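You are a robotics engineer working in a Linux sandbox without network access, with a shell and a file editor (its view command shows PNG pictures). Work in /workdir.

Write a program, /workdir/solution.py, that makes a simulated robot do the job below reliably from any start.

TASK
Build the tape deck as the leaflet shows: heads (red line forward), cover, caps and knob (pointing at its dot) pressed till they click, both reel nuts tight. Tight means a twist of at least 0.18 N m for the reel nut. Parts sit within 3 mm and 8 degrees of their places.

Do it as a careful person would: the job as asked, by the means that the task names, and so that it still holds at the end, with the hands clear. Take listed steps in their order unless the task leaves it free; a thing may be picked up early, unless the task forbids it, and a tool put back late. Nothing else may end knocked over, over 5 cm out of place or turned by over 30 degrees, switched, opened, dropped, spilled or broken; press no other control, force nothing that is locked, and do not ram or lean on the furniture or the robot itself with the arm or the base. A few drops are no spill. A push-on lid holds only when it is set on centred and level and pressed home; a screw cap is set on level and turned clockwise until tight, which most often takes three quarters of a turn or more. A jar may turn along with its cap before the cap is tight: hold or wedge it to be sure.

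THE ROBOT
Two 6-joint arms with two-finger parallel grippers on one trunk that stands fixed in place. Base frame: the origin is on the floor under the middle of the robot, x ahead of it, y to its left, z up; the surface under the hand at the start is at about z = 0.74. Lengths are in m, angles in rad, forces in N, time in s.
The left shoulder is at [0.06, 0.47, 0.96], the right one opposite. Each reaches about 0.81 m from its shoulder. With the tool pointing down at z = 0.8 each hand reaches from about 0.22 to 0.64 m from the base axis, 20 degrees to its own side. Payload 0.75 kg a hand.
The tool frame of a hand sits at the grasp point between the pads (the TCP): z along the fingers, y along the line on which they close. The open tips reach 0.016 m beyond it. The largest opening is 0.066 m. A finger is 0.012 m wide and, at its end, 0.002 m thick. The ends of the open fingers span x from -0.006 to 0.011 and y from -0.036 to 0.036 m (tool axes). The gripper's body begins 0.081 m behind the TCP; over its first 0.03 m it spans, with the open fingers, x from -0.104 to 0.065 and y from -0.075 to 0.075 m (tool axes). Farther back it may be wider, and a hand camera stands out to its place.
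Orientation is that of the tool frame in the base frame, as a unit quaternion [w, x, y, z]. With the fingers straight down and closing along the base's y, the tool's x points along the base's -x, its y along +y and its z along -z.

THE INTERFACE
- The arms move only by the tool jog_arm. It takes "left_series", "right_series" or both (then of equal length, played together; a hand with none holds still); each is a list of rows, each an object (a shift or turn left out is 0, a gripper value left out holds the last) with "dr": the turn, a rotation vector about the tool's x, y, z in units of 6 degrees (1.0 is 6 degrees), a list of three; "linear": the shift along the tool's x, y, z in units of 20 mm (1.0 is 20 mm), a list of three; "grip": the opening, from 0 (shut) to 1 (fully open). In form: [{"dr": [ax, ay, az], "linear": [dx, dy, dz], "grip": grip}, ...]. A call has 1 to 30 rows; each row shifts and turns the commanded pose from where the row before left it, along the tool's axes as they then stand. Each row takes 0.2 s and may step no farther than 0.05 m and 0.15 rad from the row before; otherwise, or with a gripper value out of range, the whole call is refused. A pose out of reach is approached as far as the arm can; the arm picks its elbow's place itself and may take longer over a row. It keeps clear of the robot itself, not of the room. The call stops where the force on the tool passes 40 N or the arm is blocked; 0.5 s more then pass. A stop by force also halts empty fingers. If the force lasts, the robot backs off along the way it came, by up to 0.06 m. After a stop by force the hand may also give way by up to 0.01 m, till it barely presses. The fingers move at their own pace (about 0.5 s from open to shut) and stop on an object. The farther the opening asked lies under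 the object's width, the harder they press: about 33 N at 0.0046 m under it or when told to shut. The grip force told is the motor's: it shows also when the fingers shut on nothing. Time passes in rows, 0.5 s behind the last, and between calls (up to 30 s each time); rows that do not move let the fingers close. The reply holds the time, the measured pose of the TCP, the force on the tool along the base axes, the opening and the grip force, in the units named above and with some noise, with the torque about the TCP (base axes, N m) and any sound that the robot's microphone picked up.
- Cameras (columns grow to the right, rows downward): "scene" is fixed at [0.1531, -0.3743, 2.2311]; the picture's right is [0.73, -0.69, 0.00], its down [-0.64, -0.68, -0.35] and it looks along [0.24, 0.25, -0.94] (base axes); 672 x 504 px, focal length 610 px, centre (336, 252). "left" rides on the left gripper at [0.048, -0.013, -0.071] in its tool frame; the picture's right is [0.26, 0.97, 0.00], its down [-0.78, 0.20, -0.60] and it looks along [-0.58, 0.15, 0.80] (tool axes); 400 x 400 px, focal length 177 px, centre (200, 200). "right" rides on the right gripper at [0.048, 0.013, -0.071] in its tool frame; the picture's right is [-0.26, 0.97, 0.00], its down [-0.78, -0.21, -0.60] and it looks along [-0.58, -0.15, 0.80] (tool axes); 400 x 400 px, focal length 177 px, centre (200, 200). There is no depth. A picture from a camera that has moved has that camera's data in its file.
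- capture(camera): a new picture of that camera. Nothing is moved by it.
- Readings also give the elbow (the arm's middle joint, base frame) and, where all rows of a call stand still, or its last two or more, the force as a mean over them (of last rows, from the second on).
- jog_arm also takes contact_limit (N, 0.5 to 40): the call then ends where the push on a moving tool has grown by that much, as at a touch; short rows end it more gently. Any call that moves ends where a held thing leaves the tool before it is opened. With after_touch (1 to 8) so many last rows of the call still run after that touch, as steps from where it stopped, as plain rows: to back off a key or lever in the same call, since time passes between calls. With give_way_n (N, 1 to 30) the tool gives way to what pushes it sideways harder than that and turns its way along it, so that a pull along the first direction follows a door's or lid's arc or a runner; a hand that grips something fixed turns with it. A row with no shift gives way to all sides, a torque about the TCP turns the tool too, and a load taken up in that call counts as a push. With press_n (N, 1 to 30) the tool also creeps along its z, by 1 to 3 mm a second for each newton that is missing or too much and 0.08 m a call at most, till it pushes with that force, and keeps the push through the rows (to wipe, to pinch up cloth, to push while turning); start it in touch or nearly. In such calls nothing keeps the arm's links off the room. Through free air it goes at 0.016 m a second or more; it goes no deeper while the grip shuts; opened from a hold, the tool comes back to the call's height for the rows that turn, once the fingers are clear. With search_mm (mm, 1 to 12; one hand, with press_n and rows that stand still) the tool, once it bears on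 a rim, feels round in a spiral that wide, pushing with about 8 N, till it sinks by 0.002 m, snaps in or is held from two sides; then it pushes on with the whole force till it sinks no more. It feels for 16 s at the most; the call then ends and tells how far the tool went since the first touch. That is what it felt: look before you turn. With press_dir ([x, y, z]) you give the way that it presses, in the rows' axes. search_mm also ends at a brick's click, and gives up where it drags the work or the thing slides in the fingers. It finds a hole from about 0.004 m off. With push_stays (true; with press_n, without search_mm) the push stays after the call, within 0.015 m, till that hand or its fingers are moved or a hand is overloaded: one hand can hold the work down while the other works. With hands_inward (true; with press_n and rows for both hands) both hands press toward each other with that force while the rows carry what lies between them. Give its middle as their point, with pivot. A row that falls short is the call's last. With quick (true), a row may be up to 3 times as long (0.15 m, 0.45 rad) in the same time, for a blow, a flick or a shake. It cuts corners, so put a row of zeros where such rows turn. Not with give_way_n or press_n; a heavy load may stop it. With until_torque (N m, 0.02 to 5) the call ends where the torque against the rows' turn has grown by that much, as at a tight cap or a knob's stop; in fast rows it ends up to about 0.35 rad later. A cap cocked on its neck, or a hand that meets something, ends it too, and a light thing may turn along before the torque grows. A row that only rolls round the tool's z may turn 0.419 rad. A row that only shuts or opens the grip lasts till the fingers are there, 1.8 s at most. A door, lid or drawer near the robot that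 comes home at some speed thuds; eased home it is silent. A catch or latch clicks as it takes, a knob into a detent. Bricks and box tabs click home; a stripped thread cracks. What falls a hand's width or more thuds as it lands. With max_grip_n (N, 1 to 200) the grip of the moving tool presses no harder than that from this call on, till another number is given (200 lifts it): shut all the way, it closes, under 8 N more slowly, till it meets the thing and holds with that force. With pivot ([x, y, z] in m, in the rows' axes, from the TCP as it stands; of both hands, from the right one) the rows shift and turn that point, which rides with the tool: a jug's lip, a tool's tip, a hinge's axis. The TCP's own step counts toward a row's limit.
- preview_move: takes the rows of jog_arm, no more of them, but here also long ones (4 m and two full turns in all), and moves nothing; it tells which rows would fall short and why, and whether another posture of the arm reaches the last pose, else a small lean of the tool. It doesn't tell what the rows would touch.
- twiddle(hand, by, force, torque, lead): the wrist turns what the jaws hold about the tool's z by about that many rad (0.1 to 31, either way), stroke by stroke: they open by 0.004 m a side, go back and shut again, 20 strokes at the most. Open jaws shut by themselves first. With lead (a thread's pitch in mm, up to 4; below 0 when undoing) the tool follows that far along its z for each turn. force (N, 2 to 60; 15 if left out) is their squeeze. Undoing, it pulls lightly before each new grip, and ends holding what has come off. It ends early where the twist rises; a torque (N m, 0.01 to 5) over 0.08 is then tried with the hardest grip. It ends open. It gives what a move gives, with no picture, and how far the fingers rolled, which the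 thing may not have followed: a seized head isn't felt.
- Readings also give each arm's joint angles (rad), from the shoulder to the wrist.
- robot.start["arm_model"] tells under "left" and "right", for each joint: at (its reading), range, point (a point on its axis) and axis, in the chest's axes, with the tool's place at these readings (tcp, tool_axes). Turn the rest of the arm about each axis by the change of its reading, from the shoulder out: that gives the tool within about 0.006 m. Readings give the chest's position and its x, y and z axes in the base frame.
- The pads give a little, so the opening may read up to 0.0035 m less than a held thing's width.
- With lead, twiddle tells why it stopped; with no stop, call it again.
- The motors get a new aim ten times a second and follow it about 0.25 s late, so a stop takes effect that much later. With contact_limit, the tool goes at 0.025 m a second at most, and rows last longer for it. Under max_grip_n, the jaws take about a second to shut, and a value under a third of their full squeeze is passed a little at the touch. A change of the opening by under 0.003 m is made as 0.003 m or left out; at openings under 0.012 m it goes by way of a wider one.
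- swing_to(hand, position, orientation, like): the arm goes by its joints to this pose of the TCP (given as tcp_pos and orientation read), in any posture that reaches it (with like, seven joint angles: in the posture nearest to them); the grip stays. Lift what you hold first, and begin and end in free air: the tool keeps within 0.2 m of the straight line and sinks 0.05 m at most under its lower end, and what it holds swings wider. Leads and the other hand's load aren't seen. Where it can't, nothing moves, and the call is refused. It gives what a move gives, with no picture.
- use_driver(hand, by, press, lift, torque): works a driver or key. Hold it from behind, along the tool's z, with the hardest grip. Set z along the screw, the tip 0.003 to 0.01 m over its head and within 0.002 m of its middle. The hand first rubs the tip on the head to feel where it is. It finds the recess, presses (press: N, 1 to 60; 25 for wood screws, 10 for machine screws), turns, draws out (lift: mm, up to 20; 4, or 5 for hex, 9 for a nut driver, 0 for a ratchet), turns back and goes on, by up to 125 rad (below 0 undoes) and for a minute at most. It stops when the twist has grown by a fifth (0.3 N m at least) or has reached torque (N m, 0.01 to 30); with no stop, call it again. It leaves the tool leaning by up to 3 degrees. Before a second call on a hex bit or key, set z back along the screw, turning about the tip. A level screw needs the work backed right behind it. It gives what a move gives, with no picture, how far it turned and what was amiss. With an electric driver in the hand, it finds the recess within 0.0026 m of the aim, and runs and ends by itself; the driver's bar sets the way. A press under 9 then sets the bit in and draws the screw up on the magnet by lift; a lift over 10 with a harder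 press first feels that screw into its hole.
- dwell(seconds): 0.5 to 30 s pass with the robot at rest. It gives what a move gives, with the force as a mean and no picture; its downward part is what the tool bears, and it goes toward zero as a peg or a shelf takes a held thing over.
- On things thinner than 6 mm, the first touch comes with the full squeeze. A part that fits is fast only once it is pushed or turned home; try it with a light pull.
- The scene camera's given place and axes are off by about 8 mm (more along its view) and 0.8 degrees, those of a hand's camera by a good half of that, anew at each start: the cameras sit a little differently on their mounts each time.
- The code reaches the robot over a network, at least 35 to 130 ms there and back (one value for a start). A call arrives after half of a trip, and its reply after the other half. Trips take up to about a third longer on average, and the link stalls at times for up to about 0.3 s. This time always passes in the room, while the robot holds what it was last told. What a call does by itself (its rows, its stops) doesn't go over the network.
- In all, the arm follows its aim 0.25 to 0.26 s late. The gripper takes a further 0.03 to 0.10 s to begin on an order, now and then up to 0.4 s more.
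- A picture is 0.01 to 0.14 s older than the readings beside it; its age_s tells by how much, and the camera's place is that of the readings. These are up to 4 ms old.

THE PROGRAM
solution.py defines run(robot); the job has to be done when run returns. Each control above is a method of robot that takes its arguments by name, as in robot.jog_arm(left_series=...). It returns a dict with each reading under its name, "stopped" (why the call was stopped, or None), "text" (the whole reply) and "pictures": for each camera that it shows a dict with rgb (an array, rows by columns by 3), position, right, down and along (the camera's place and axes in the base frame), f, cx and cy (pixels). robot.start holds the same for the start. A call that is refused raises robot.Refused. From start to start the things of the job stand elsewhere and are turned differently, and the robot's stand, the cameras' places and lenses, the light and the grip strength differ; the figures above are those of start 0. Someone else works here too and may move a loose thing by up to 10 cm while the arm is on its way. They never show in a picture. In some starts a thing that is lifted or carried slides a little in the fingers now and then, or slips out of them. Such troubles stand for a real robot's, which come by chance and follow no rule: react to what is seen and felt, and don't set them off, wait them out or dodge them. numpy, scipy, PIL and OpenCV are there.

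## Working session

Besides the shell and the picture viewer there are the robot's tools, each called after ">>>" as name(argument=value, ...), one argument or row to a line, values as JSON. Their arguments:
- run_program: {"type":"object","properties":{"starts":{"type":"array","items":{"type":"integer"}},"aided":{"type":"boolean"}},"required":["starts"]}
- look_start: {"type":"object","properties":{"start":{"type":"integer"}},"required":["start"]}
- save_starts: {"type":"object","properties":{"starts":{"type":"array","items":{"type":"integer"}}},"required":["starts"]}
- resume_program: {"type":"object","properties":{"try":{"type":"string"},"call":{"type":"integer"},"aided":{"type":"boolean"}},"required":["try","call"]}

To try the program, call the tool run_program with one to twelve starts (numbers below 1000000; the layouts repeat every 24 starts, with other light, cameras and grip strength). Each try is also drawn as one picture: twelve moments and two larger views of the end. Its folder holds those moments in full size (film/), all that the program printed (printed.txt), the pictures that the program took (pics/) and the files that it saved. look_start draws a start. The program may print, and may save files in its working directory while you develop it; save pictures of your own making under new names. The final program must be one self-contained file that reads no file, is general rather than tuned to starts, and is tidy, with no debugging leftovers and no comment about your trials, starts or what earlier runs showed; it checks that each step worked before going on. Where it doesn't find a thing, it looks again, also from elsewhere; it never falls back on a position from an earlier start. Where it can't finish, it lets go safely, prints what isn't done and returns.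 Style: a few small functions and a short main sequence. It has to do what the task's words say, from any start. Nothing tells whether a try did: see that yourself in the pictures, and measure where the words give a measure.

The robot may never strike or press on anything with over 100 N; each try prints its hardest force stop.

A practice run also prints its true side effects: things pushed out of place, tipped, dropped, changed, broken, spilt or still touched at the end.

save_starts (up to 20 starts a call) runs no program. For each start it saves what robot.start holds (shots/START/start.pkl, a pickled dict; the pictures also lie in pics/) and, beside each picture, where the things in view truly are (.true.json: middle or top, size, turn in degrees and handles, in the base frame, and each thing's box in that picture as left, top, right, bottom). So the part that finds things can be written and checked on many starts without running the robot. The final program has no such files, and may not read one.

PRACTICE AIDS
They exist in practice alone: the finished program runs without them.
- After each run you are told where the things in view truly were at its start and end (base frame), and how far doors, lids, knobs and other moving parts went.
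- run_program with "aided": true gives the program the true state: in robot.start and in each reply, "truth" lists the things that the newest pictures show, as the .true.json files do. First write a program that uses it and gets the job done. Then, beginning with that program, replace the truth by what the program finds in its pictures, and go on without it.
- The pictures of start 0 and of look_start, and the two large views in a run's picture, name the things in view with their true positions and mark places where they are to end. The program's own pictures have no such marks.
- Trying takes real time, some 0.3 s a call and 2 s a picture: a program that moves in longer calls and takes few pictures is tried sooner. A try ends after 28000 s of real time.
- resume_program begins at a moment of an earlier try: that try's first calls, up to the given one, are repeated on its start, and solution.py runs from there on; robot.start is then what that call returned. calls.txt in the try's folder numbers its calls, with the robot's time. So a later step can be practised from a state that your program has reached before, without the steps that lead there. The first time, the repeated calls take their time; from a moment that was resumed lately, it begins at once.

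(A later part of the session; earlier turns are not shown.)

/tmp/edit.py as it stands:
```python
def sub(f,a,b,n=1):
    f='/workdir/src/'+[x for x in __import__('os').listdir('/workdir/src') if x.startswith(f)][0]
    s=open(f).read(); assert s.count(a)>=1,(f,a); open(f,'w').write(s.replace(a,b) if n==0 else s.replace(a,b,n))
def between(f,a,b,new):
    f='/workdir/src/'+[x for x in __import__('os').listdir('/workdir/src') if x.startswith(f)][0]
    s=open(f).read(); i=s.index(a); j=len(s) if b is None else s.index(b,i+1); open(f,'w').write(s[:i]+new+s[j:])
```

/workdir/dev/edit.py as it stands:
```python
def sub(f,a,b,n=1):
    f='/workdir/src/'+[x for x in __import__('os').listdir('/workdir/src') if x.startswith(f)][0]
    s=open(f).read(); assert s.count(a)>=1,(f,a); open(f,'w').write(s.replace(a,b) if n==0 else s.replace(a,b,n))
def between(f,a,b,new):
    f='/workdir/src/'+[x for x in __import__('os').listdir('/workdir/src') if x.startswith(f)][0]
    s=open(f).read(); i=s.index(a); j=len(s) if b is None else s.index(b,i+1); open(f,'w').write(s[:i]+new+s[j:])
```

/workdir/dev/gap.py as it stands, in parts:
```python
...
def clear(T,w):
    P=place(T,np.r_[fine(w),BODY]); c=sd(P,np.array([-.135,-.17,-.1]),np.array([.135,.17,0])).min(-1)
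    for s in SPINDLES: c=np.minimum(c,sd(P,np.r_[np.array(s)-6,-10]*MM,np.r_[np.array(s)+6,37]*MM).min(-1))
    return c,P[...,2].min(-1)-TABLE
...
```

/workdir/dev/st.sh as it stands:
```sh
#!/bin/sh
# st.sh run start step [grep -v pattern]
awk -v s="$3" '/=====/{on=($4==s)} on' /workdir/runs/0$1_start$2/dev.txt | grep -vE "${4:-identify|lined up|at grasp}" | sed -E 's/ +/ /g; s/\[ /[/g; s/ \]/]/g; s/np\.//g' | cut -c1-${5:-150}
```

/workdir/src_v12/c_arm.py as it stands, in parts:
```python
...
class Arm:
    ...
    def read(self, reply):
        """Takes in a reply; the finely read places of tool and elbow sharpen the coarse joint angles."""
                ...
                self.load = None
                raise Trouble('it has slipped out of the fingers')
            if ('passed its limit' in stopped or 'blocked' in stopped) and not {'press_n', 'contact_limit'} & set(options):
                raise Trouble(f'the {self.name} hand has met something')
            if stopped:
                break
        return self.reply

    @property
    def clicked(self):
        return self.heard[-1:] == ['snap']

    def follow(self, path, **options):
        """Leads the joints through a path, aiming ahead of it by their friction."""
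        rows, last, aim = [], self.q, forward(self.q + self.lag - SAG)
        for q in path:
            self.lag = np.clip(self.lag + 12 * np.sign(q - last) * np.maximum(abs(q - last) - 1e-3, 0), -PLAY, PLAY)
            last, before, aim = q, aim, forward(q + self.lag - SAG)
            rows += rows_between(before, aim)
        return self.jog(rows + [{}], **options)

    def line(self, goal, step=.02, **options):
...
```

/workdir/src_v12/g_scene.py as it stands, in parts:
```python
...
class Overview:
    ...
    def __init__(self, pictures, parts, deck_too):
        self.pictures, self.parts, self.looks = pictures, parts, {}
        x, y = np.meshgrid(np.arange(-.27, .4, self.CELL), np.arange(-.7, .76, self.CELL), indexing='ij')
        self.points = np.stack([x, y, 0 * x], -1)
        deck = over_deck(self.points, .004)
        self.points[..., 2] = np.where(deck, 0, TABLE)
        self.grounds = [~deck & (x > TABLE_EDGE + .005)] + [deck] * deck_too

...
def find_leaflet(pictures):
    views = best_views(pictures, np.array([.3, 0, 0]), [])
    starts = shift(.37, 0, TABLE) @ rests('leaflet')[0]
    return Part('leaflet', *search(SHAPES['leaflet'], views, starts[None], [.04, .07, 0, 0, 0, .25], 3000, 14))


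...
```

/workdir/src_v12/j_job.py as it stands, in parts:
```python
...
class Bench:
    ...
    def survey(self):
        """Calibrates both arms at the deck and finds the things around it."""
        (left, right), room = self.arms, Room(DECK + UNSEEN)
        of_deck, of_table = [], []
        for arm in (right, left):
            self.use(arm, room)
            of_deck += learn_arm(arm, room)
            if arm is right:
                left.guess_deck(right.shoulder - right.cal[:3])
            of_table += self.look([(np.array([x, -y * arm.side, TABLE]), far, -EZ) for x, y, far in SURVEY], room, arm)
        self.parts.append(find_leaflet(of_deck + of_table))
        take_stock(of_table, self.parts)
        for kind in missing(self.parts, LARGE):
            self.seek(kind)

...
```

>>> run_program(
  starts=[120,121,122,123,124,125,126,127,128,129,130,131],
)

```text
start 120: the simulator could not run this start; take another

start 121: the simulator could not run this start; take another

start 122: the simulator could not run this start; take another

start 123: the program ran to its end; ended at 3390 s after 1526 calls; force stops 1, the hardest at 40 N; side effects: none; picture: runs/041_start123/film.png
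truly, at the start (base frame, m): reel table middle [0.673, 0.21, 0.748], turned 75.0 degrees; full reel middle [0.515, 0.185, 0.782], turned -115.0 degrees; reel table middle [0.617, -0.497, 0.748], turned 166.0 degrees; empty reel middle [0.501, -0.393, 0.782], turned -50.0 degrees; roller spacer middle [0.249, -0.044, 0.745], turned 59.0 degrees; guide roller middle [0.598, -0.195, 0.747], turned -178.0 degrees; roller spacer middle [0.577, 0.33, 0.745], turned 148.0 degrees; guide roller middle [0.265, -0.489, 0.747], turned -5.0 degrees; roller spacer middle [0.267, 0.21, 0.745], turned -16.0 degrees; pinch roller middle [0.411, -0.324, 0.759], turned -116.0 degrees; reel nut middle [0.233, -0.438, 0.749], turned -175.0 degrees; reel nut middle [0.345, -0.559, 0.749], turned -151.0 degrees; roller cap middle [0.246, -0.295, 0.746], turned 178.0 degrees; roller cap middle [0.306, -0.368, 0.758], turned -115.0 degrees; roller cap middle [0.234, -0.373, 0.746], turned 1.0 degrees; erase head middle [0.439, 0.191, 0.75], turned 33.0 degrees
truly, at the end (base frame, m): reel table middle [0.474, -0.022, 0.823], turned 19.0 degrees; full reel middle [0.474, -0.021, 0.837], turned -105.0 degrees; reel table middle [0.472, -0.182, 0.823], turned 140.0 degrees; empty reel middle [0.472, -0.182, 0.837], turned -110.0 degrees; roller spacer middle [0.376, 0.037, 0.82], turned -112.0 degrees; guide roller middle [0.376, 0.037, 0.832], turned -144.0 degrees; guide roller middle [0.373, -0.239, 0.832], turned 20.0 degrees; pinch roller middle [0.322, -0.195, 0.832], turned 17.0 degrees; reel nut middle [0.474, -0.022, 0.852], turned -56.0 degrees; reel nut middle [0.472, -0.182, 0.852], turned -68.0 degrees; roller cap middle [0.376, 0.037, 0.847], turned 88.0 degrees; roller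 cap middle [0.374, -0.239, 0.847], turned 103.0 degrees; roller cap middle [0.322, -0.194, 0.847], turned 41.0 degrees; head cover middle [0.347, -0.088, 0.833], turned -91.0 degrees; speed knob middle [0.313, 0.025, 0.825], turned -91.0 degrees

start 124: the program ran to its end; ended at 2558 s after 1148 calls; force stops 0; side effects: none; picture: runs/041_start124/film.png
truly, at the start (base frame, m): reel table middle [0.622, 0.184, 0.748], turned -143.0 degrees; full reel middle [0.53, 0.129, 0.782], turned -113.0 degrees; reel table middle [0.615, -0.349, 0.748], turned 82.0 degrees; empty reel middle [0.476, -0.465, 0.782], turned -97.0 degrees; roller spacer middle [0.539, 0.284, 0.745], turned -37.0 degrees; guide roller middle [0.224, -0.55, 0.747], turned 122.0 degrees; roller spacer middle [0.248, -0.138, 0.745], turned 33.0 degrees; guide roller middle [0.598, -0.205, 0.747], turned 92.0 degrees; roller spacer middle [0.26, 0.049, 0.745], turned -66.0 degrees; pinch roller middle [0.611, -0.426, 0.747], turned -22.0 degrees; reel nut middle [0.303, -0.616, 0.749], turned 105.0 degrees; reel nut middle [0.476, -0.607, 0.749], turned -31.0 degrees; roller cap middle [0.276, -0.39, 0.758], turned -42.0 degrees; roller cap middle [0.282, -0.438, 0.758], turned -134.0 degrees; roller cap middle [0.318, -0.477, 0.758], turned -14.0 degrees; erase head middle [0.419, 0.045, 0.75], turned -98.0 degrees
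truly, at the end (base frame, m): reel table middle [0.483, -0.07, 0.823], turned -134.0 degrees; full reel middle [0.483, -0.07, 0.837], turned -100.0 degrees; reel table middle [0.483, -0.23, 0.823], turned -47.0 degrees; empty reel middle [0.483, -0.23, 0.837], turned 26.0 degrees; guide roller middle [0.385, -0.288, 0.832], turned 137.0 degrees; guide roller middle [0.385, -0.012, 0.832], turned 93.0 degrees; roller spacer middle [0.385, -0.012, 0.82], turned -131.0 degrees; pinch roller middle [0.333, -0.244, 0.832], turned -113.0 degrees; reel nut middle [0.483, -0.23, 0.852], turned -33.0 degrees; reel nut middle [0.483, -0.07, 0.852], turned -73.0 degrees; roller cap middle [0.385, -0.012, 0.847], turned 154.0 degrees; roller cap middle [0.385, -0.288, 0.847], turned 115.0 degrees; roller cap middle [0.333, -0.244, 0.847], turned -56.0 degrees; head cover middle [0.357, -0.138, 0.833], turned -90.0 degrees; speed knob middle [0.322, -0.025, 0.825], turned -90.0 degrees

start 125: the program ran to its end; ended at 4093 s after 1817 calls; force stops 0; side effects: none; picture: runs/041_start125/film.png
truly, at the start (base frame, m): reel table middle [0.638, 0.33, 0.748], turned -172.0 degrees; full reel middle [0.554, 0.141, 0.782], turned -95.0 degrees; reel table middle [0.252, -0.605, 0.748], turned -113.0 degrees; empty reel middle [0.521, -0.441, 0.782], turned -83.0 degrees; roller spacer middle [0.512, 0.317, 0.745], turned 93.0 degrees; guide roller middle [0.446, -0.449, 0.753], turned 98.0 degrees; roller spacer middle [0.237, -0.171, 0.745], turned -53.0 degrees; roller spacer middle [0.502, 0.246, 0.745], turned -72.0 degrees; pinch roller middle [0.347, -0.408, 0.759], turned 82.0 degrees; reel nut middle [0.395, -0.53, 0.761], turned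 81.0 degrees; reel nut middle [0.471, -0.545, 0.749], turned -60.0 degrees; roller cap middle [0.272, -0.355, 0.746], turned 50.0 degrees; roller cap middle [0.344, -0.455, 0.758], turned -83.0 degrees; roller cap middle [0.24, -0.524, 0.746], turned -177.0 degrees; erase head middle [0.441, 0.073, 0.75], turned 171.0 degrees; record head middle [0.433, 0.136, 0.75], turned 103.0 degrees
truly, at the end (base frame, m): reel table middle [0.483, -0.07, 0.823], turned 108.0 degrees; full reel middle [0.483, -0.069, 0.837], turned -104.0 degrees; reel table middle [0.483, -0.229, 0.823], turned -120.0 degrees; empty reel middle [0.483, -0.229, 0.837], turned 104.0 degrees; guide roller middle [0.385, -0.012, 0.832], turned 63.0 degrees; roller spacer middle [0.385, -0.012, 0.82], turned 48.0 degrees; guide roller middle [0.385, -0.288, 0.832], turned 44.0 degrees; pinch roller middle [0.333, -0.244, 0.832], turned 22.0 degrees; reel nut middle [0.483, -0.07, 0.852], turned 55.0 degrees; reel nut middle [0.483, -0.23, 0.852], turned -179.0 degrees; roller cap middle [0.385, -0.012, 0.847], turned -25.0 degrees; roller cap middle [0.386, -0.288, 0.847], turned -147.0 degrees; roller cap middle [0.333, -0.244, 0.847], turned -121.0 degrees; head cover middle [0.357, -0.138, 0.833], turned -90.0 degrees; speed knob middle [0.322, -0.025, 0.825], turned -88.0 degrees

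start 126: the program ran to its end; ended at 2622 s after 1140 calls; force stops 0; side effects: none; picture: runs/041_start126/film.png
truly, at the start (base frame, m): reel table middle [0.586, 0.264, 0.748], turned -108.0 degrees; full reel middle [0.525, 0.122, 0.782], turned -98.0 degrees; reel table middle [0.61, -0.538, 0.748], turned 72.0 degrees; empty reel middle [0.601, -0.42, 0.782], turned -91.0 degrees; roller spacer middle [0.612, 0.155, 0.745], turned -79.0 degrees; guide roller middle [0.291, -0.633, 0.747], turned -21.0 degrees; roller spacer middle [0.239, -0.011, 0.745], turned -28.0 degrees; guide roller middle [0.436, -0.648, 0.747], turned 40.0 degrees; roller spacer middle [0.251, 0.128, 0.745], turned 159.0 degrees; pinch roller middle [0.493, -0.521, 0.747], turned -166.0 degrees; reel nut middle [0.366, -0.527, 0.761], turned -9.0 degrees; reel nut middle [0.432, -0.569, 0.749], turned 50.0 degrees; roller cap middle [0.349, -0.372, 0.758], turned 174.0 degrees; roller cap middle [0.257, -0.429, 0.746], turned -161.0 degrees; roller cap middle [0.253, -0.37, 0.746], turned -6.0 degrees; erase head middle [0.446, 0.075, 0.75], turned 180.0 degrees
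truly, at the end (base frame, m): reel table middle [0.483, -0.07, 0.823], turned -95.0 degrees; full reel middle [0.483, -0.07, 0.837], turned -100.0 degrees; reel table middle [0.483, -0.23, 0.823], turned -36.0 degrees; empty reel middle [0.483, -0.23, 0.837], turned 154.0 degrees; guide roller middle [0.385, -0.012, 0.832], turned 175.0 degrees; roller spacer middle [0.385, -0.012, 0.82], turned 130.0 degrees; guide roller middle [0.385, -0.288, 0.832], turned 160.0 degrees; pinch roller middle [0.333, -0.244, 0.832], turned -3.0 degrees; reel nut middle [0.483, -0.07, 0.852], turned -65.0 degrees; reel nut middle [0.483, -0.23, 0.852], turned 152.0 degrees; roller cap middle [0.385, -0.012, 0.847], turned 60.0 degrees; roller cap middle [0.333, -0.244, 0.847], turned 125.0 degrees; roller cap middle [0.385, -0.288, 0.847], turned 27.0 degrees; head cover middle [0.357, -0.138, 0.833], turned -90.0 degrees; speed knob middle [0.322, -0.025, 0.825], turned -92.0 degrees

start 127: the simulator could not run this start; take another

start 128: the program ran to its end; ended at 3034 s after 1314 calls; force stops 1, the hardest at 40 N; side effects: none; picture: runs/041_start128/film.png
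truly, at the start (base frame, m): reel table middle [0.488, 0.407, 0.748], turned -163.0 degrees; full reel middle [0.525, 0.158, 0.782], turned -146.0 degrees; reel table middle [0.532, -0.592, 0.748], turned -121.0 degrees; empty reel middle [0.565, -0.421, 0.782], turned -64.0 degrees; roller spacer middle [0.3, -0.007, 0.745], turned -30.0 degrees; guide roller middle [0.301, -0.18, 0.747], turned -79.0 degrees; roller spacer middle [0.516, 0.321, 0.745], turned -78.0 degrees; guide roller middle [0.662, -0.245, 0.747], turned -173.0 degrees; roller spacer middle [0.321, 0.407, 0.745], turned 2.0 degrees; pinch roller middle [0.42, -0.62, 0.747], turned 132.0 degrees; reel nut middle [0.295, -0.537, 0.749], turned 108.0 degrees; reel nut middle [0.421, -0.552, 0.761], turned -65.0 degrees; roller cap middle [0.291, -0.346, 0.746], turned 150.0 degrees; roller cap middle [0.293, -0.447, 0.746], turned -23.0 degrees; roller cap middle [0.386, -0.498, 0.758], turned -81.0 degrees; erase head middle [0.378, 0.085, 0.758], turned -94.0 degrees
truly, at the end (base frame, m): reel table middle [0.533, -0.07, 0.823], turned -148.0 degrees; full reel middle [0.533, -0.07, 0.837], turned 147.0 degrees; reel table middle [0.534, -0.23, 0.823], turned 23.0 degrees; empty reel middle [0.533, -0.23, 0.837], turned 30.0 degrees; roller spacer middle [0.435, -0.012, 0.82], turned -96.0 degrees; guide roller middle [0.435, -0.012, 0.832], turned -18.0 degrees; guide roller middle [0.435, -0.288, 0.832], turned 179.0 degrees; pinch roller middle [0.383, -0.244, 0.832], turned 23.0 degrees; reel nut middle [0.533, -0.23, 0.852], turned 133.0 degrees; reel nut middle [0.533, -0.07, 0.852], turned 174.0 degrees; roller cap middle [0.435, -0.012, 0.847], turned -77.0 degrees; roller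 cap middle [0.383, -0.244, 0.847], turned 65.0 degrees; roller cap middle [0.435, -0.288, 0.847], turned -147.0 degrees; erase head middle [0.407, -0.101, 0.832], turned -91.0 degrees; head cover middle [0.407, -0.138, 0.833], turned -90.0 degrees; speed knob middle [0.372, -0.025, 0.825], turned -91.0 degrees

start 129: the program ran to its end; ended at 3826 s after 1749 calls; force stops 0; side effects: none; picture: runs/041_start129/film.png
truly, at the start (base frame, m): reel table middle [0.573, 0.247, 0.748], turned -98.0 degrees; full reel middle [0.655, 0.126, 0.782], turned -108.0 degrees; reel table middle [0.627, -0.592, 0.748], turned 5.0 degrees; empty reel middle [0.594, -0.435, 0.782], turned -99.0 degrees; roller spacer middle [0.447, 0.217, 0.745], turned -102.0 degrees; guide roller middle [0.454, -0.4, 0.759], turned 46.0 degrees; roller spacer middle [0.297, 0.287, 0.745], turned 177.0 degrees; guide roller middle [0.391, -0.634, 0.747], turned 172.0 degrees; roller spacer middle [0.475, 0.071, 0.745], turned 140.0 degrees; pinch roller middle [0.538, -0.537, 0.747], turned -171.0 degrees; reel nut middle [0.368, -0.584, 0.749], turned -120.0 degrees; reel nut middle [0.473, -0.534, 0.749], turned 141.0 degrees; roller cap middle [0.302, -0.363, 0.746], turned -101.0 degrees; roller cap middle [0.371, -0.434, 0.758], turned -92.0 degrees; roller cap middle [0.303, -0.41, 0.746], turned 31.0 degrees; erase head middle [0.528, 0.108, 0.75], turned -179.0 degrees
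truly, at the end (base frame, m): reel table middle [0.533, -0.07, 0.823], turned -110.0 degrees; full reel middle [0.533, -0.07, 0.837], turned -80.0 degrees; reel table middle [0.533, -0.23, 0.823], turned -35.0 degrees; empty reel middle [0.533, -0.23, 0.837], turned 149.0 degrees; guide roller middle [0.435, -0.012, 0.832], turned 7.0 degrees; guide roller middle [0.435, -0.288, 0.832], turned -2.0 degrees; roller spacer middle [0.435, -0.012, 0.82], turned 158.0 degrees; pinch roller middle [0.383, -0.244, 0.832], turned -67.0 degrees; reel nut middle [0.533, -0.23, 0.852], turned -126.0 degrees; reel nut middle [0.533, -0.07, 0.852], turned -41.0 degrees; roller cap middle [0.435, -0.012, 0.847], turned -21.0 degrees; roller cap middle [0.435, -0.288, 0.847], turned 139.0 degrees; roller cap middle [0.383, -0.244, 0.847], turned -116.0 degrees; head cover middle [0.407, -0.138, 0.833], turned -90.0 degrees; speed knob middle [0.372, -0.025, 0.825], turned -90.0 degrees

start 130: the simulator could not run this start; take another

start 131: the program ran to its end; ended at 3512 s after 1575 calls; force stops 0; side effects: none; picture: runs/041_start131/film.png
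truly, at the start (base frame, m): reel table middle [0.628, 0.336, 0.748], turned 29.0 degrees; full reel middle [0.626, 0.08, 0.782], turned -111.0 degrees; reel table middle [0.659, -0.709, 0.748], turned 23.0 degrees; empty reel middle [0.619, -0.486, 0.782], turned -64.0 degrees; roller spacer middle [0.569, 0.188, 0.745], turned 166.0 degrees; guide roller middle [0.694, -0.564, 0.747], turned 33.0 degrees; roller spacer middle [0.47, 0.273, 0.745], turned 152.0 degrees; guide roller middle [0.686, -0.439, 0.747], turned 101.0 degrees; roller spacer middle [0.327, -0.021, 0.745], turned 153.0 degrees; pinch roller middle [0.539, -0.607, 0.755], turned 29.0 degrees; reel nut middle [0.363, -0.619, 0.749], turned -152.0 degrees; reel nut middle [0.441, -0.684, 0.749], turned -81.0 degrees; roller cap middle [0.339, -0.349, 0.746], turned 44.0 degrees; roller cap middle [0.427, -0.487, 0.758], turned 71.0 degrees; roller cap middle [0.363, -0.493, 0.746], turned 20.0 degrees; erase head middle [0.549, 0.006, 0.75], turned -134.0 degrees
truly, at the end (base frame, m): reel table middle [0.583, -0.12, 0.823], turned 71.0 degrees; full reel middle [0.583, -0.12, 0.837], turned -100.0 degrees; reel table middle [0.583, -0.28, 0.823], turned -34.0 degrees; empty reel middle [0.583, -0.28, 0.837], turned 155.0 degrees; guide roller middle [0.485, -0.338, 0.832], turned -7.0 degrees; guide roller middle [0.485, -0.062, 0.832], turned 49.0 degrees; roller spacer middle [0.485, -0.062, 0.82], turned -12.0 degrees; pinch roller middle [0.433, -0.294, 0.832], turned -8.0 degrees; reel nut middle [0.583, -0.12, 0.852], turned -178.0 degrees; reel nut middle [0.583, -0.28, 0.852], turned 47.0 degrees; roller cap middle [0.485, -0.062, 0.847], turned 6.0 degrees; roller cap middle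 [0.485, -0.338, 0.847], turned 66.0 degrees; roller cap middle [0.433, -0.294, 0.847], turned 137.0 degrees; head cover middle [0.457, -0.188, 0.833], turned -90.0 degrees; speed knob middle [0.422, -0.075, 0.825], turned -93.0 degrees
```

```bash
cd /workdir; python3 dev/sum.py 41 2>&1 | cut -c1-420; for s in 120 121 122 127 130; do ls -la runs/041_start$s 2>/dev/null | head -12; tail -2 runs/041_start$s/dev.txt | cut -c1-200; done
```

```text
120 
121 
122 
123  0:249s seek seek m m | 2:351s m m push m !the right hand has met somethi m | 3:221s m m push | 6:142s m m slid | 8:312s m | 9:113s m push | 18:416s m slid t 
124  0:148s m slid m | 1:145s m m slid | 2:191s seek m m | 7:133s m !it has slipped out of the fing m 
125  1:393s m m slid !it has slipped out of the fing seek m m m | 4:204s m !it has slipped out of the fing m | 6:207s seek m m | 8:385s !there is no way to get at it seek seek seek m | 11:108s m !no free way m | 15:147s m !it has slipped out of the fing seek m | 18:720s m !it does not take the thread m t t | 19:659s m !it does not take the thread m t 
126  0:140s m slid m | 4:121s m push | 19:472s m t 
127 
128  5:148s seek m | 6:135s m m slid | 11:114s m !it has slipped out of the fing m | 14:133s m !it has slipped out of the fing m | 15:141s m !it has slipped out of the fing seek m | 17:215s seek m seek m 
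129  3:746s m push m m slid push m m slid push m slid push m m slid | 4:123s m push | 6:230s seek m !it has slipped out of the fing m m | 18:354s m slid t | 19:858s m !it does not take the thread m !it does not take the thread m t 
130 
131  1:222s seek m m | 2:174s m m push | 3:247s m m push m | 4:276s m slid !no place for the knob m slid slid m slid m | 7:120s m !it has slipped out of the fing m | 8:190s drag drag drag m | 19:718s m !it does not take the thread m t 
total 164
drwxr-xr-x   4 agent agent   4096 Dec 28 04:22 .
drwxr-xr-x 153 agent agent   4096 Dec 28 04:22 ..
drwxr-xr-x   2 agent agent   4096 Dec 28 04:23 .link
-rw-r--r--   1 agent agent      0 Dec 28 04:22 dev.txt
-rw-r--r--   1 agent agent   6614 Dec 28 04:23 jog.txt
-rw-r--r--   1 agent agent  20501 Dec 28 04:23 meta.pkl
drwxr-xr-x   2 agent agent   4096 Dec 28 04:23 pics
-rw-r--r--   1 agent agent      0 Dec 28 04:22 printed.txt
-rw-r--r--   1 agent agent 115541 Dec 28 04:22 solution.py
total 164
drwxr-xr-x   4 agent agent   4096 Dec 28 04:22 .
drwxr-xr-x 153 agent agent   4096 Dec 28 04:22 ..
drwxr-xr-x   2 agent agent   4096 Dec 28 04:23 .link
-rw-r--r--   1 agent agent      0 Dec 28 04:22 dev.txt
-rw-r--r--   1 agent agent   6609 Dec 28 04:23 jog.txt
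-rw-r--r--   1 agent agent  20501 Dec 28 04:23 meta.pkl
drwxr-xr-x   2 agent agent   4096 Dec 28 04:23 pics
-rw-r--r--   1 agent agent      0 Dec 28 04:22 printed.txt
-rw-r--r--   1 agent agent 115541 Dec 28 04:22 solution.py
total 164
drwxr-xr-x   4 agent agent   4096 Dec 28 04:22 .
drwxr-xr-x 153 agent agent   4096 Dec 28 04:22 ..
drwxr-xr-x   2 agent agent   4096 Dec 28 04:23 .link
-rw-r--r--   1 agent agent      0 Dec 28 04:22 dev.txt
-rw-r--r--   1 agent agent   6829 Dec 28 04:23 jog.txt
-rw-r--r--   1 agent agent  20501 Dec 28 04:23 meta.pkl
drwxr-xr-x   2 agent agent   4096 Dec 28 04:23 pics
-rw-r--r--   1 agent agent      0 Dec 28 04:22 printed.txt
-rw-r--r--   1 agent agent 115541 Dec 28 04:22 solution.py
total 164
drwxr-xr-x   4 agent agent   4096 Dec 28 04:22 .
drwxr-xr-x 153 agent agent   4096 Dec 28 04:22 ..
drwxr-xr-x   2 agent agent   4096 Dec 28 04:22 .link
-rw-r--r--   1 agent agent      0 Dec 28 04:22 dev.txt
-rw-r--r--   1 agent agent   6626 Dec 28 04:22 jog.txt
-rw-r--r--   1 agent agent  20501 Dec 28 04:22 meta.pkl
drwxr-xr-x   2 agent agent   4096 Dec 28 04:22 pics
-rw-r--r--   1 agent agent      0 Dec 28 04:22 printed.txt
-rw-r--r--   1 agent agent 115541 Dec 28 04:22 solution.py
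total 164
drwxr-xr-x   4 agent agent   4096 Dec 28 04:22 .
drwxr-xr-x 153 agent agent   4096 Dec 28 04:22 ..
drwxr-xr-x   2 agent agent   4096 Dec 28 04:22 .link
-rw-r--r--   1 agent agent      0 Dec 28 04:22 dev.txt
-rw-r--r--   1 agent agent   6611 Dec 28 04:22 jog.txt
-rw-r--r--   1 agent agent  20501 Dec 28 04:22 meta.pkl
drwxr-xr-x   2 agent agent   4096 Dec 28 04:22 pics
-rw-r--r--   1 agent agent      0 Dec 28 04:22 printed.txt
-rw-r--r--   1 agent agent 115541 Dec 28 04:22 solution.py
```

```bash
cd /workdir; tail -2 runs/041_start120/jog.txt | cut -c1-200; ls runs/041_start120/pics | tail -3; cat src/d_*.py; free -m; cat /sys/fs/cgroup/memory.max /sys/fs/cgroup/memory.events 2>/dev/null; dmesg 2>/dev/null | tail -5
```

```text
61 101.2 l follow 6   q [-180  766  864  229 1212 2729] tip [149.55 455.48 102.6 ] w 66.0 F [-4.9, 0.6, -0.6] T [0.01, -0.04, 0.04] G 0.0 | left joints allow a turn about the tool's z of: [0.175, -5.7
63 103.1 l follow 6   q [-488  911  614  209 1288 2805] tip [125.68 255.9   97.61] w 66.0 F [-1.6, -0.1, -0.6] T [0.03, 0.04, 0.03] G 0.0 | left joints allow a turn about the tool's z of: [0.175, -5.7
077_left.png
079_left.json
079_left.png

# ---------------------------------------------------------------- pictures and calibration

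def sample(image, uv):
    """Bilinear look-up; zero outside the picture."""
    flat = np.float32(uv).reshape(-1, uv.shape[-2], 2)
    values = cv2.remap(image, flat, None, cv2.INTER_LINEAR)
    return values.reshape(uv.shape[:-1] + image.shape[2:])


class Picture:
    """A hand camera's picture, with the arm's state when it was taken."""

    def __init__(self, arm, data):
        self.arm, self.q, self.width = arm, arm.q.copy(), arm.width
        self.rgb, self.focal = np.float32(data['rgb']), data['f']
        self.centre, self.layers = np.array([data['cx'], data['cy']]) - .5, {}
        self.update()

    def update(self):
        """Takes the camera's pose from the arm's calibration, and marks what the fingers leave in view."""
        self.camera = self.arm.tool(self.q) @ self.arm.mount()
        self.view, self.up = inv(self.camera), EZ
        self.free = np.ones(self.rgb.shape[:2], np.float32)
        for finger in finger_points(self.width):
            uv = self.pixels(place(inv(self.arm.mount()), finger))
            cv2.fillConvexPoly(self.free, cv2.convexHull(np.int32(np.clip(uv, -3000, 3000))), 0)
        self.free = cv2.erode(self.free, np.ones((5, 5)), borderValue=0)

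    def from_hand(self):
        """Makes the tool's frame the one in which the picture is used."""
        self.camera, self.view, self.up = self.arm.mount(), inv(self.arm.mount()), self.arm.tool(self.q)[2, :3]
        return self

    def pixels(self, points):
        return points[..., :2] / np.maximum(points[..., 2:], .004) * self.focal + self.centre

    def project(self, points):
        return self.pixels(place(self.view, points))


def strokes(corners, count):
    """Points along the given line pieces, with a second point a little further along each."""
    t = np.linspace(.03, .97, count)[:, None]
    return (np.concatenate([a + t * (b - a) for a, b in corners]),
            np.concatenate([a + t * (b - a) + MM * unit(b - a) for a, b in corners]))


PLATE_CORNERS = np.array([[1, 1, 0], [1, -1, 0], [-1, -1, 0], [-1, 1, 0]]) * np.r_[PLATE, 0]
PLATE_EDGES = strokes(np.stack([PLATE_CORNERS, np.roll(PLATE_CORNERS, -1, 0)], 1), 50)
FINGER_LINES = np.array([[(-13.5, 36.5, -15), (-3.5, 33.7, 12.5)], [(-.5, 33.2, 15.8), (6.5, 33, 15.2)],
                         [(6.8, 38.7, 15.5), (10, 45.3, 0)]]) * MM
FINGER_EDGES = strokes([*FINGER_LINES[:, ::-1], *(FINGER_LINES * [1, -1, 1])], 8)


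def find_steps(picture, image, free, view, edges, reach):
    """Where the image steps from bright to dark across the projected edges (dark lies left of their way)."""
    points = place(view, edges[0])
    uv = picture.pixels(points)
    along = unit(picture.pixels(place(view, edges[1])) - uv)
    normal = along[:, ::-1] * [1, -1]
    s = np.arange(-reach - 2, reach + 2.01, .5)
    probes = uv[:, None] + s[:, None] * normal[:, None]
    profile = np.mean([sample(image, probes + k * along[:, None]) for k in (-1, 0, 1)], 0)
    seen = sample(free, probes) > .99
    step = (profile[:, :-4] - profile[:, 4:]) * seen[:, :-4] * seen[:, 4:]
    strong = step * (profile[:, :-4] > 1.4 * profile[:, 4:]) * np.exp(-.5 * (s[2:-2] / reach) ** 2)
    best = np.clip(strong.argmax(1), 2, step.shape[1] - 3)
    peak = np.take_along_axis(step, best[:, None] + np.arange(-2, 3), 1)
    weight = np.maximum(peak - .5 * peak.max(1, keepdims=True), 1e-9)
    offset = s[best + 2] + .5 * weight @ np.arange(-2, 3) / weight.sum(1)
    seen = seen[:, len(s) // 2 - 4] & seen[:, len(s) // 2 + 4] & (points[:, 2] > .02)
    return seen & (peak[:, 2] > 25) & (strong.max(1) > 10), uv + offset[:, None] * normal, normal, seen


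def edge_evidence(picture, image, free, view_of, edges, cal, reach):
    """Normal equations that a picture's edges give for the calibration, and the share of edges that fit."""
    view = view_of(cal)
    good, found, normal, seen = find_steps(picture, image, free, view, edges, reach)
    error, J = slopes(lambda x: ((picture.pixels(place(twist(x) @ view, edges[0][good])) - found[good])
                                 * normal[good]).sum(1), np.zeros(6))
    scale = max(.5, reach / 4)
    weight = 1 / (scale ** 2 + error ** 2)
    H, g = J.T @ (J * weight[:, None]), J.T @ (weight * error)
    wobble = inv(np.eye(6) + H * np.repeat([.15 * MM, .001], 3) ** 2)
    K = slopes(lambda c: untwist(view_of(c) @ inv(view)), cal)[1]
    return K.T @ wobble @ H @ K, K.T @ wobble @ g, (abs(error) < 1).sum() / max(seen.sum(), 20)


def calibrate(arm, pictures, prior, reaches, with_fingers=False):
    """Fits the arm's calibration to the plate's edges (and the fingers'); returns how well the worst picture fits."""
    mean, information = prior[0], inv(prior[1])
    sources = [(p, p.rgb.min(2), p.free, lambda c, p=p: inv(arm.tool(p.q, c) @ arm.mount(c)), PLATE_EDGES) for p in pictures]
    if with_fingers:
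        brightest = np.max([p.rgb.mean(2) for p in pictures], 0)
        sources.append((pictures[0], brightest, np.ones_like(brightest), lambda c: inv(arm.mount(c)), FINGER_EDGES))
    for reach in reaches:
        H, g, fits = zip(*[edge_evidence(*source, arm.cal, reach) for source in sources])
        arm.doubt = inv(information + sum(H))
        arm.cal = arm.cal - arm.doubt @ (sum(g) + information @ (arm.cal - mean))
    for p in pictures:
        p.update()
    return min(fits)


def spot_deck(picture):
    """Shift of the white plate with its dark head block from where the calibration has it."""
    cell = 5 * MM
    x, y = np.meshgrid(np.arange(-90, 91) * cell, np.arange(-110, 111) * cell, indexing='ij')
    uv = picture.project(np.stack([x, y, 0 * x], -1))
    blue, seen = sample(picture.rgb.min(2), uv), sample(picture.free, uv)
    white = (np.clip(blue / np.percentile(blue[seen > .5], 95), .3, .7) - .5) * seen
    x, y = x[55:-55, 70:-70], y[55:-55, 70:-70]
    pattern = np.where((abs(x) < PLATE[0]) & (abs(y) < PLATE[1]), 1., -1.5)
    pattern[(abs(x + .068) < .02) & (abs(y - .012) < .058)] = -3
    score = cv2.filter2D(np.float32(white), -1, np.float32(pattern), borderType=cv2.BORDER_CONSTANT)
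    return np.r_[(np.unravel_index(score.argmax(), score.shape) - np.array([90, 110])) * cell, 0]


def find_deck(arm, room):
    """Finds the deck from high above; returns the picture and the calibration that was assumed before."""
    for side, ahead in ((0, 0), (0, -.08), (.12, 0), (-.12, 0), (0, .08)):
        middle = arm.shoulder - arm.cal[:3]
        arm.travel(arm.aim_camera(np.array([ahead, side, 0]), .42, room), room)
        picture = arm.snap()
        arm.guess_deck(middle + spot_deck(picture))
        prior = arm.cal, arm.doubt
        if calibrate(arm, [picture], prior, (20, 16, 12, 8, 5, 3, 3)) > .6:
            return picture, prior
        arm.guess_deck(middle)
    raise Trouble('the deck is not to be seen')


def plate_colour(pictures):
    """The white plate's colour relative to its green: the cast of light and camera."""
    points = np.stack(grid(np.linspace(0, .12, 8), np.linspace(-.14, .14, 12), [0]), -1)
    colours = np.concatenate([sample(p.rgb, p.project(points))[sample(p.free, p.project(points)) > .9] for p in pictures])
    return np.median(colours / (colours[:, 1:2] + 1), 0)


def learn_arm(arm, room):
    """Looks at the deck with the wrist in many postures, to learn the arm's errors and where the deck is."""
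    first, prior = find_deck(arm, room)
    pictures = [first]
    outward = np.arctan2(*-arm.cal[1::-1])
    for heading, distance, x in ((2.6, .34, 0), (1.7, .3, -.04), (.8, .26, 0), (0, .3, 0), (-.8, .26, -.04), (-1.7, .3, 0), (-2.6, .24, -.04)):
        target = np.array([x, -.04 * arm.side, 0])
        arm.travel(arm.aim_camera(target, distance, room, heading=outward + heading * arm.side), room)
        pictures.append(arm.snap())
        calibrate(arm, pictures[-1:], (arm.cal, arm.doubt), (20, 12, 6))
        calibrate(arm, pictures, prior, (6, 4, 3))
    if calibrate(arm, pictures, prior, (12, 8, 5, 3, 2, 2), with_fingers=True) < .5:
        raise Trouble(f'the {arm.name} camera does not agree with its arm')
    arm.white = plate_colour(pictures)
    return pictures

               total        used        free      shared  buff/cache   available
Mem:            3984         356        3654          13         194        3628
Swap:              0           0           0
```

```bash
cd /workdir; grep -n "\.rgb" src/*.py | cut -c1-140; cat > /tmp/e.py <<'E'
exec(open('/workdir/dev/edit.py').read())
sub('d_', '''        self.rgb, self.focal = np.float32(data['rgb']), data['f']
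''', '''        self.raw, self.focal = np.uint8(data['rgb']), data['f']
''')
sub('d_', '''    def update(self):
''', '''    @property
    def rgb(self):
        return np.float32(self.raw)

    def update(self):
''')
sub('d_', "np.ones(self.rgb.shape[:2], np.float32)", "np.ones(self.raw.shape[:2], np.float32)")
sub('j_', '''        self.parts.append(find_leaflet(of_deck + of_table))
''', '''        self.parts.append(find_leaflet(of_deck + of_table))
        of_deck.clear()
''')
sub('g_', '''        self.pictures, self.parts, self.looks = pictures, parts, {}
''', '''        self.pictures, self.parts, self.looks = pictures, parts, {}
        for picture in pictures:
            picture.layers.clear()
''')
E
python3 /tmp/e.py; OMP_NUM_THREADS=1 OPENBLAS_NUM_THREADS=1 python3 dev/t_mem.py 2>/dev/null
```

```text
src/d_calib.py:16:        self.rgb, self.focal = np.float32(data['rgb']), data['f']
src/d_calib.py:24:        self.free = np.ones(self.rgb.shape[:2], np.float32)
src/d_calib.py:93:    sources = [(p, p.rgb.min(2), p.free, lambda c, p=p: inv(arm.tool(p.q, c) @ arm.mount(c)), PLATE_EDGES) for p in pictur
src/d_calib.py:95:        brightest = np.max([p.rgb.mean(2) for p in pictures], 0)
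src/d_calib.py:111:    blue, seen = sample(picture.rgb.min(2), uv), sample(picture.free, uv)
src/d_calib.py:137:    colours = np.concatenate([sample(p.rgb, p.project(points))[sample(p.free, p.project(points)) > .9] for p in pictures]
src/f_vision.py:11:    r, g, b = np.moveaxis(picture.rgb / np.float32(picture.arm.white), -1, 0)
src/f_vision.py:45:            made = 1000 * edge_map(picture.rgb) * picture.free[..., None]
src/f_vision.py:135:    tone = np.log(sample(picture.rgb, uv) / picture.arm.white + 25)[..., :2] @ mix
import peak 86 now 86 t 0
18 14
pictures peak 132 now 132 t 1
leaflet peak 176 now 160 t 1
stock peak 288 now 238 t 14
[]
0 MB layers
freed peak 288 now 238 t 14
plan 0 peak 288 now 238 t 17
plan 3 peak 288 now 238 t 17
plan 4 peak 288 now 238 t 17
plan 5 peak 288 now 238 t 17
plan 16 peak 288 now 238 t 17
aim peak 288 now 238 t 17
```

```bash
cd /workdir; for a in "125 18" "125 19" "129 19" "131 19" "126 19"; do echo "== $a"; dev/st.sh 41 $a 'identify|lined up|orient|at grasp|deck|hover|turned' 170 | awk '/pecked/{sub(/.*pecked \[[^]]*\] /,""); sub(/\] .*/,"]"); printf "%s",$0; next} /pulled/{printf "%s%s ",$4,($NF=="stopped"?"S":""); next} {print}' | sed 's/inspected.*-> /I /' | cut -c1-520; done
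```

```text
== 125 18
1216 2714 ===== 18 reel nut
1222 2726 I reel nut [-29.58 -380.58 -53.5] up [0. 0. 1.] score 1.17
1222 2726 move right tool z [-0.22 0.14 -0.97] x [-0.8 0.53 0.26] way [0. 0. 1.] cost 0.3
1229 2742 gripped 25.4 of 28.0 miss in tool [-0.21 -1.59 -0.04 2.68 2.1 1.69]
1231 2744 gauge 0.77 was 0.74 shift [-0.36 -0. 0.27] turn [0. -0.96 0.] w 25.4
1231 2744 next True [58. 80. 44.] up [0. 0. 1.] tool z [0.25 -0.04 -0.97] cost 0.1
1233 2751 gauge 0.68 was 0.64 shift [-0.42 -0. 0.65] turn [0. -0.91 0.] w 25.3
[0.38 -0.12 0.23]11.0 [0.43 -0.12 0.16]10.8 [0.84 -0.28 0.07]9.5 [0.35 0.01 0.12]10.0 [-0.08 0.08 0.09]9.6 [0.07 0.07 0.06]11.6 [3.45 -0.77 1.79]9.9 [3.91 3.43 1.94]10.5 [1.85 2.75 1.73]9.7 [1. 2.77 1.52]8.5 [-0.04 0.18 0.28]9.0 [-0.5 0.24 0.27]13.3 [1.97 -2.57 1.74]10.9 [4.58 -2.63 1.86]10.9 1334 2933 next False [-5. -480. -65.5] up [0. 0. 1.] tool z [-0.26 0. -0.97] cost 2.9
1336 2939 gauge 0.62 was 0.59 shift [0.2 0.03 0.1] turn [0. -0.55 0.] w 25.2
1340 2946 set down [0.53 0.46 -0.57]
1342 2949 PRINT Trouble with the reel nut: it does not take the thread.
1342 2949 TROUBLE it does not take the thread
1353 2971 I reel nut [-4.9 -479.34 -65.5] up [0. 0. 1.] score 1.22
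1353 2971 move right tool z [0.23 0.13 -0.97] x [0.85 0.47 0.26] way [0. 0. 1.] cost 1.0
1364 2999 gripped 26.6 of 28.0 miss in tool [-1.91 -2.61 0.34 10.18 -4.37 3.63]
1366 3001 gauge 0.78 was 0.68 shift [0.29 -0.02 0.13] turn [0. -0.98 0.] w 26.6
1366 3001 next True [58. 80. 44.] up [0. 0. 1.] tool z [0.25 -0.04 -0.97] cost 0.1
1369 3012 gauge 0.66 was 0.61 shift [-0.21 0.02 0.8] turn [0. -0.92 0.] w 26.6
[-0.2 0.11 1.16]8.5 [3.72 -0.32 2.65]9.2 [0.53 -0.15 0.96]11.2 [0.14 0.02 1.2]0.1S 1407 3078 examined reel nut [0.3 0.76 -0.36 0. 0. 0.] score 1.17
1407 3078 stroke right sweep 120 tool z [-0.09 0.24 -0.97] cost 2.1
1513 3401 examined reel nut [0.95 0.52 -9.09 0. 0. 0.] score 1.08
1513 3401 stroke right sweep 120 tool z [-0.09 0.24 -0.97] cost 2.1
1534 3434 examined reel nut [0.06 0.63 -7.66 0. 0. 0.] score 1.04
== 125 19
1534 3434 ===== 19 reel nut
1540 3447 I reel nut [46.72 -394.73 -65.5] up [0. 0. 1.] score 1.13
1540 3447 move right tool z [0.13 0.03 -0.99] x [0.96 0.25 0.13] way [0. 0. 1.] cost 0.2
1551 3471 gripped 25.8 of 28.0 miss in tool [-1.39 0.35 0.29 1.61 -2.19 5.12]
1553 3473 gauge 0.66 was 0.46 shift [0.24 -0. 1.11] turn [0. -2.69 0.] w 25.8
1553 3473 next True [58. -80. 44.] up [0. 0. 1.] tool z [0.02 -0.13 -0.99] cost 0.1
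1556 3482 gauge 0.79 was 0.73 shift [-0.01 0.01 0.69] turn [0. 0.21 0.] w 25.8
[0.35 0. 0.94]10.5 [0.18 -0.15 1.1]9.4 [0.45 0.61 1.19]11.3 [0.36 0.64 1.13]10.4 [0.41 0.31 1.06]9.9 [1.15 -1.66 2.43]10.9 [3.34 1.28 2.78]10.5 [3.2 1.58 2.72]10.0 [0.25 1.17 1.32]10.7 [-2.65 3.64 2.9]10.4 [-2.51 -0.21 2.77]10.6 [-0.51 -2.41 2.78]10.3 [0.76 -2.99 2.6]9.8 [4.67 -1.59 2.83]10.8 1658 3659 next False [-195. 90. -65.5] up [0. 0. 1.] tool z [-0.12 -0.04 -0.99] cost 2.8
1660 3662 gauge 0.81 was 0.49 shift [0.81 -0.01 1.29] turn [0. -1.79 0.] w 25.2
1666 3674 set down [0.58 2.12 1.4]
1668 3676 PRINT Trouble with the reel nut: it does not take the thread.
1668 3676 TROUBLE it does not take the thread
1680 3706 I reel nut [-195.75 92.64 -65.5] up [0. 0. 1.] score 0.87
1680 3706 move right tool z [-0.12 -0.04 -0.99] x [-0.93 -0.34 0.13] way [0. 0. 1.] cost 1.0
1691 3728 gripped 25.0 of 28.0 miss in tool [-0.08 -1.89 0.76 -0.73 6.21 4.74]
1693 3730 gauge 0.80 was 0.51 shift [-1.13 -0. 0.37] turn [0. 0.37 0.] w 25.0
1693 3730 next True [58. -80. 44.] up [0. 0. 1.] tool z [0.02 -0.13 -0.99] cost 0.1
1695 3734 gauge 0.84 was 0.56 shift [-1.04 -0. 0.02] turn [0. 0.59 0.] w 25.0
[0.56 -0.78 -0.08]10.0 [0.72 -0.97 -0.12]1.2S 1717 3772 examined reel nut [0.87 0.61 -0.61 0. 0. 0.] score 1.26
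1717 3772 stroke right sweep 120 tool z [0. -0. -1.] cost 1.8
1816 4088 examined reel nut [0.39 0.36 -7.53 0. 0. 0.] score 1.23
1817 4093 END
== 129 19
1335 2968 ===== 19 reel nut
1341 2982 I reel nut [-107.97 -433.53 -65.5] up [0. 0. 1.] score 1.08
1341 2982 move right tool z [0.02 0.13 -0.99] x [0.17 0.98 0.13] way [0. 0. 1.] cost 0.2
1348 2998 gripped 25.2 of 28.0 miss in tool [-0.22 -1.35 0.65 4.69 -3.92 -10.2]
1350 2999 gauge 0.69 was 0.60 shift [-0.03 -0.04 0.68] turn [0. -0.15 0.] w 25.2
1350 2999 next True [58. -80. 44.] up [0. 0. 1.] tool z [0.08 -0.1 -0.99] cost 0.1
1353 3008 gauge 0.77 was 0.58 shift [-0.34 -0. 1.63] turn [0. -0.51 0.] w 25.2
[0.27 -0.11 1.04]9.9 [0.62 -0.28 1.38]9.3 [0.28 -0.08 0.84]12.1 [0.13 0.27 0.96]11.6 [0.3 0.09 0.98]11.2 [0.13 0.28 0.86]9.7 [4.67 0.66 2.65]10.8 [1.58 3.14 2.78]9.8 [1.12 4.36 2.57]10.5 [-1.27 3.03 2.51]9.6 [-1.59 1.01 2.41]10.1 [-0.03 -0.1 0.8]10.1 [0.95 -2.41 2.54]10.2 [3.6 -0.03 2.33]10.7 1460 3190 next False [-195. 110. -65.5] up [0. 0. 1.] tool z [-0.13 0. -0.99] cost 2.8
1462 3195 gauge 0.78 was 0.69 shift [0.54 -0.03 -0.39] turn [0. -1.58 0.] w 25.2
1465 3200 set down [0.7 1.76 0.89]
1467 3203 PRINT Trouble with the reel nut: it does not take the thread.
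1467 3203 TROUBLE it does not take the thread
1479 3229 I reel nut [-194.99 112.32 -65.5] up [0. 0. 1.] score 1.20
1479 3229 move right tool z [-0.12 -0.05 -0.99] x [-0.9 -0.41 0.13] way [0. 0. 1.] cost 0.9
1488 3247 gripped 26.8 of 28.0 miss in tool [0.29 -0.23 1.04 0.68 3.97 -0.33]
1490 3249 gauge 0.84 was 0.77 shift [0.06 0. -0.73] turn [0. -0.75 0.] w 26.8
1490 3249 next True [58. -80. 44.] up [0. 0. 1.] tool z [0.08 -0.1 -0.99] cost 0.1
1492 3253 gauge 0.82 was 0.75 shift [-0.36 -0.06 0.63] turn [0. 0.17 0.] w 26.8
[0.25 -0.21 0.09]10.6 [0.58 -0.7 0.24]10.1 [1.23 2.02 1.69]9.9 [0.08 1.64 1.49]10.4 [0.42 -0.78 1.37]11.2 [1.09 0.33 1.22]10.0 [4.43 1.09 1.35]10.9 [2.04 2.79 1.35]9.9 [0.89 3.75 1.35]12.0 [-0.86 2.93 1.52]10.5 [-2.62 1.38 1.23]10.1 [-0.42 0.52 -0.39]10.5 [0.97 -2.11 1.13]10.3 [4.32 -1.01 1.18]12.1 1598 3431 next False [-195. 110. -65.5] up [0. 0. 1.] tool z [-0.13 0. -0.99] cost 2.8
1600 3436 gauge 0.75 was 0.64 shift [1.2 -0.03 -0.47] turn [0. -1.16 0.] w 25.1
1606 3446 set down [-0.12 0.79 -0.2]
1608 3449 PRINT Trouble with the reel nut: it does not take the thread.
1608 3449 TROUBLE it does not take the thread
1620 3475 I reel nut [-196.28 111.15 -65.5] up [0. 0. 1.] score 1.19
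1620 3475 move right tool z [0.11 0.07 -0.99] x [0.81 0.57 0.13] way [0. 0. 1.] cost 1.5
1629 3489 gripped 26.2 of 28.0 miss in tool [0.68 -0.99 -0.43 -2.03 5.6 -0.75]
1631 3491 gauge 0.74 was 0.66 shift [-0.11 0.02 0.74] turn [0. 0.19 0.] w 26.0
1631 3491 next True [58. -80. 44.] up [0. 0. 1.] tool z [0.08 -0.1 -0.99] cost 0.1
1633 3494 gauge 0.82 was 0.64 shift [0.26 -0.02 0.67] turn [0. -1.88 0.] w 26.0
[-0.41 0.65 0.]11.8 [-0.7 0.45 0.12]0.0S 1652 3524 examined reel nut [0.68 -0.16 -0.84 0. 0. 0.] score 1.41
1652 3524 stroke right sweep 120 tool z [-0.02 0.13 -0.99] cost 1.9
1748 3822 examined reel nut [0.8 0.2 -8.36 0. 0. 0.] score 1.39
1749 3826 END
== 131 19
1233 2794 ===== 19 reel nut
1239 2810 I reel nut [-84.79 -482.39 -65.5] up [0. 0. 1.] score 1.22
1239 2810 move right tool z [-0.04 -0.13 -0.99] x [-0.28 -0.95 0.13] way [0. 0. 1.] cost 0.2
1247 2822 gripped 25.2 of 28.0 miss in tool [-0.74 0.45 0.73 -0.24 4.6 -6.6]
1249 2824 gauge 0.74 was 0.73 shift [-0.09 0.02 0.02] turn [0. 0.38 0.] w 25.2
1249 2824 next True [58. -80. 44.] up [0. 0. 1.] tool z [0.1 -0.08 -0.99] cost 0.1
1251 2828 gauge 0.74 was 0.71 shift [0.17 0.01 -0.04] turn [0. -0.77 0.] w 25.2
[0.32 0.05 1.75]9.2 [0.83 -0.37 1.47]8.5 [2.26 2.21 3.33]8.5 [0.44 0.15 1.53]11.5 [0.33 -0.09 1.56]11.7 [0.53 -0.19 1.66]11.1 [3.95 0.18 3.41]9.6 [3.4 3.13 3.16]11.3 [2. 4.24 3.11]9.7 [-0.56 3.02 3.16]8.7 [0.07 0.38 1.7]11.4 [0.25 0.33 1.56]9.6 [2.12 -2.23 3.09]9.6 [3.79 -0.98 3.35]10.0 1355 3007 next False [-195. 180. -65.5] up [0. 0. 1.] tool z [-0.13 0. -0.99] cost 2.8
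1357 3012 gauge 0.82 was 0.64 shift [0.55 -0.01 0.56] turn [0. -3.26 0.] w 25.2
1360 3017 set down [0.53 0.28 1.92]
1362 3020 PRINT Trouble with the reel nut: it does not take the thread.
1362 3020 TROUBLE it does not take the thread
1373 3041 I reel nut [-195.88 181.16 -65.5] up [0. 0. 1.] score 1.06
1373 3041 move right tool z [0. 0.13 -0.99] x [0.01 0.99 0.13] way [0. 0. 1.] cost 0.8
1381 3056 gripped 25.2 of 28.0 miss in tool [-1.85 0.14 0.58 6.58 -0.5 7.08]
1383 3057 gauge 0.77 was 0.67 shift [-0.72 -0.03 0.6] turn [0. -0.47 0.] w 25.2
1383 3057 next True [58. -80. 44.] up [0. 0. 1.] tool z [0.1 -0.08 -0.99] cost 0.1
1386 3066 gauge 0.80 was 0.60 shift [-1.09 -0.02 0.92] turn [0. -0.09 0.] w 25.2
[0.49 -0.14 -0.15]11.5 [0.82 -0.21 -0.11]10.5 [1.87 2.72 1.31]9.9 [0.42 2.24 1.19]10.3 [0.44 -0.15 -0.58]12.7 [0.47 -0.07 -0.23]11.1 [5.04 0.91 1.57]9.9 [3.76 3.22 1.44]8.7 [0.52 3.25 1.48]9.8 [-0.72 2.66 1.46]10.0 [-0.18 0.33 -0.4]0.5S 1473 3212 examined reel nut [0.62 0.12 1.12 0. 0. 0.] score 1.36
1473 3212 stroke right sweep 120 tool z [0.02 0.13 -0.99] cost 1.9
1574 3507 examined reel nut [0.33 0.48 -8.77 0. 0. 0.] score 1.36
1575 3512 END
== 126 19
 956 2150 ===== 19 reel nut
 962 2162 I reel nut [8.29 -418.47 -65.5] up [0. 0. 1.] score 1.23
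 962 2162 move right tool z [-0.09 0.1 -0.99] x [-0.65 0.75 0.13] way [0. 0. 1.] cost 0.2
 969 2177 gripped 26.5 of 28.0 miss in tool [2.68 -1.53 1.08 2.7 10.42 6.33]
 971 2178 gauge 0.82 was 0.54 shift [0.31 -0.01 1.29] turn [0. -3.29 0.] w 26.5
 971 2178 next True [58. -80. 44.] up [0. 0. 1.] tool z [-0.04 -0.12 -0.99] cost 0.1
 973 2183 gauge 0.83 was 0.61 shift [-0.1 0.01 2.66] turn [0. -4.62 0.] w 26.5
[0.23 0.05 1.62]10.5 [0.68 0.37 1.68]10.4 [1.17 2.82 3.29]10.5 [0.68 0.84 1.71]10.4 [0.54 0.17 1.85]10.9 [0.38 -0.26 1.64]11.2 [4.37 0.32 3.27]11.5 [2.77 2. 3.22]10.4 [0.48 0.71 1.69]2.3S 1039 2293 examined reel nut [0.5 0.63 -0.88 0. 0. 0.] score 1.40
1039 2293 stroke right sweep 120 tool z [-0.13 0.02 -0.99] cost 1.8
1139 2617 examined reel nut [0.03 1.12 -7.33 0. 0. 0.] score 1.34
1140 2622 END
```

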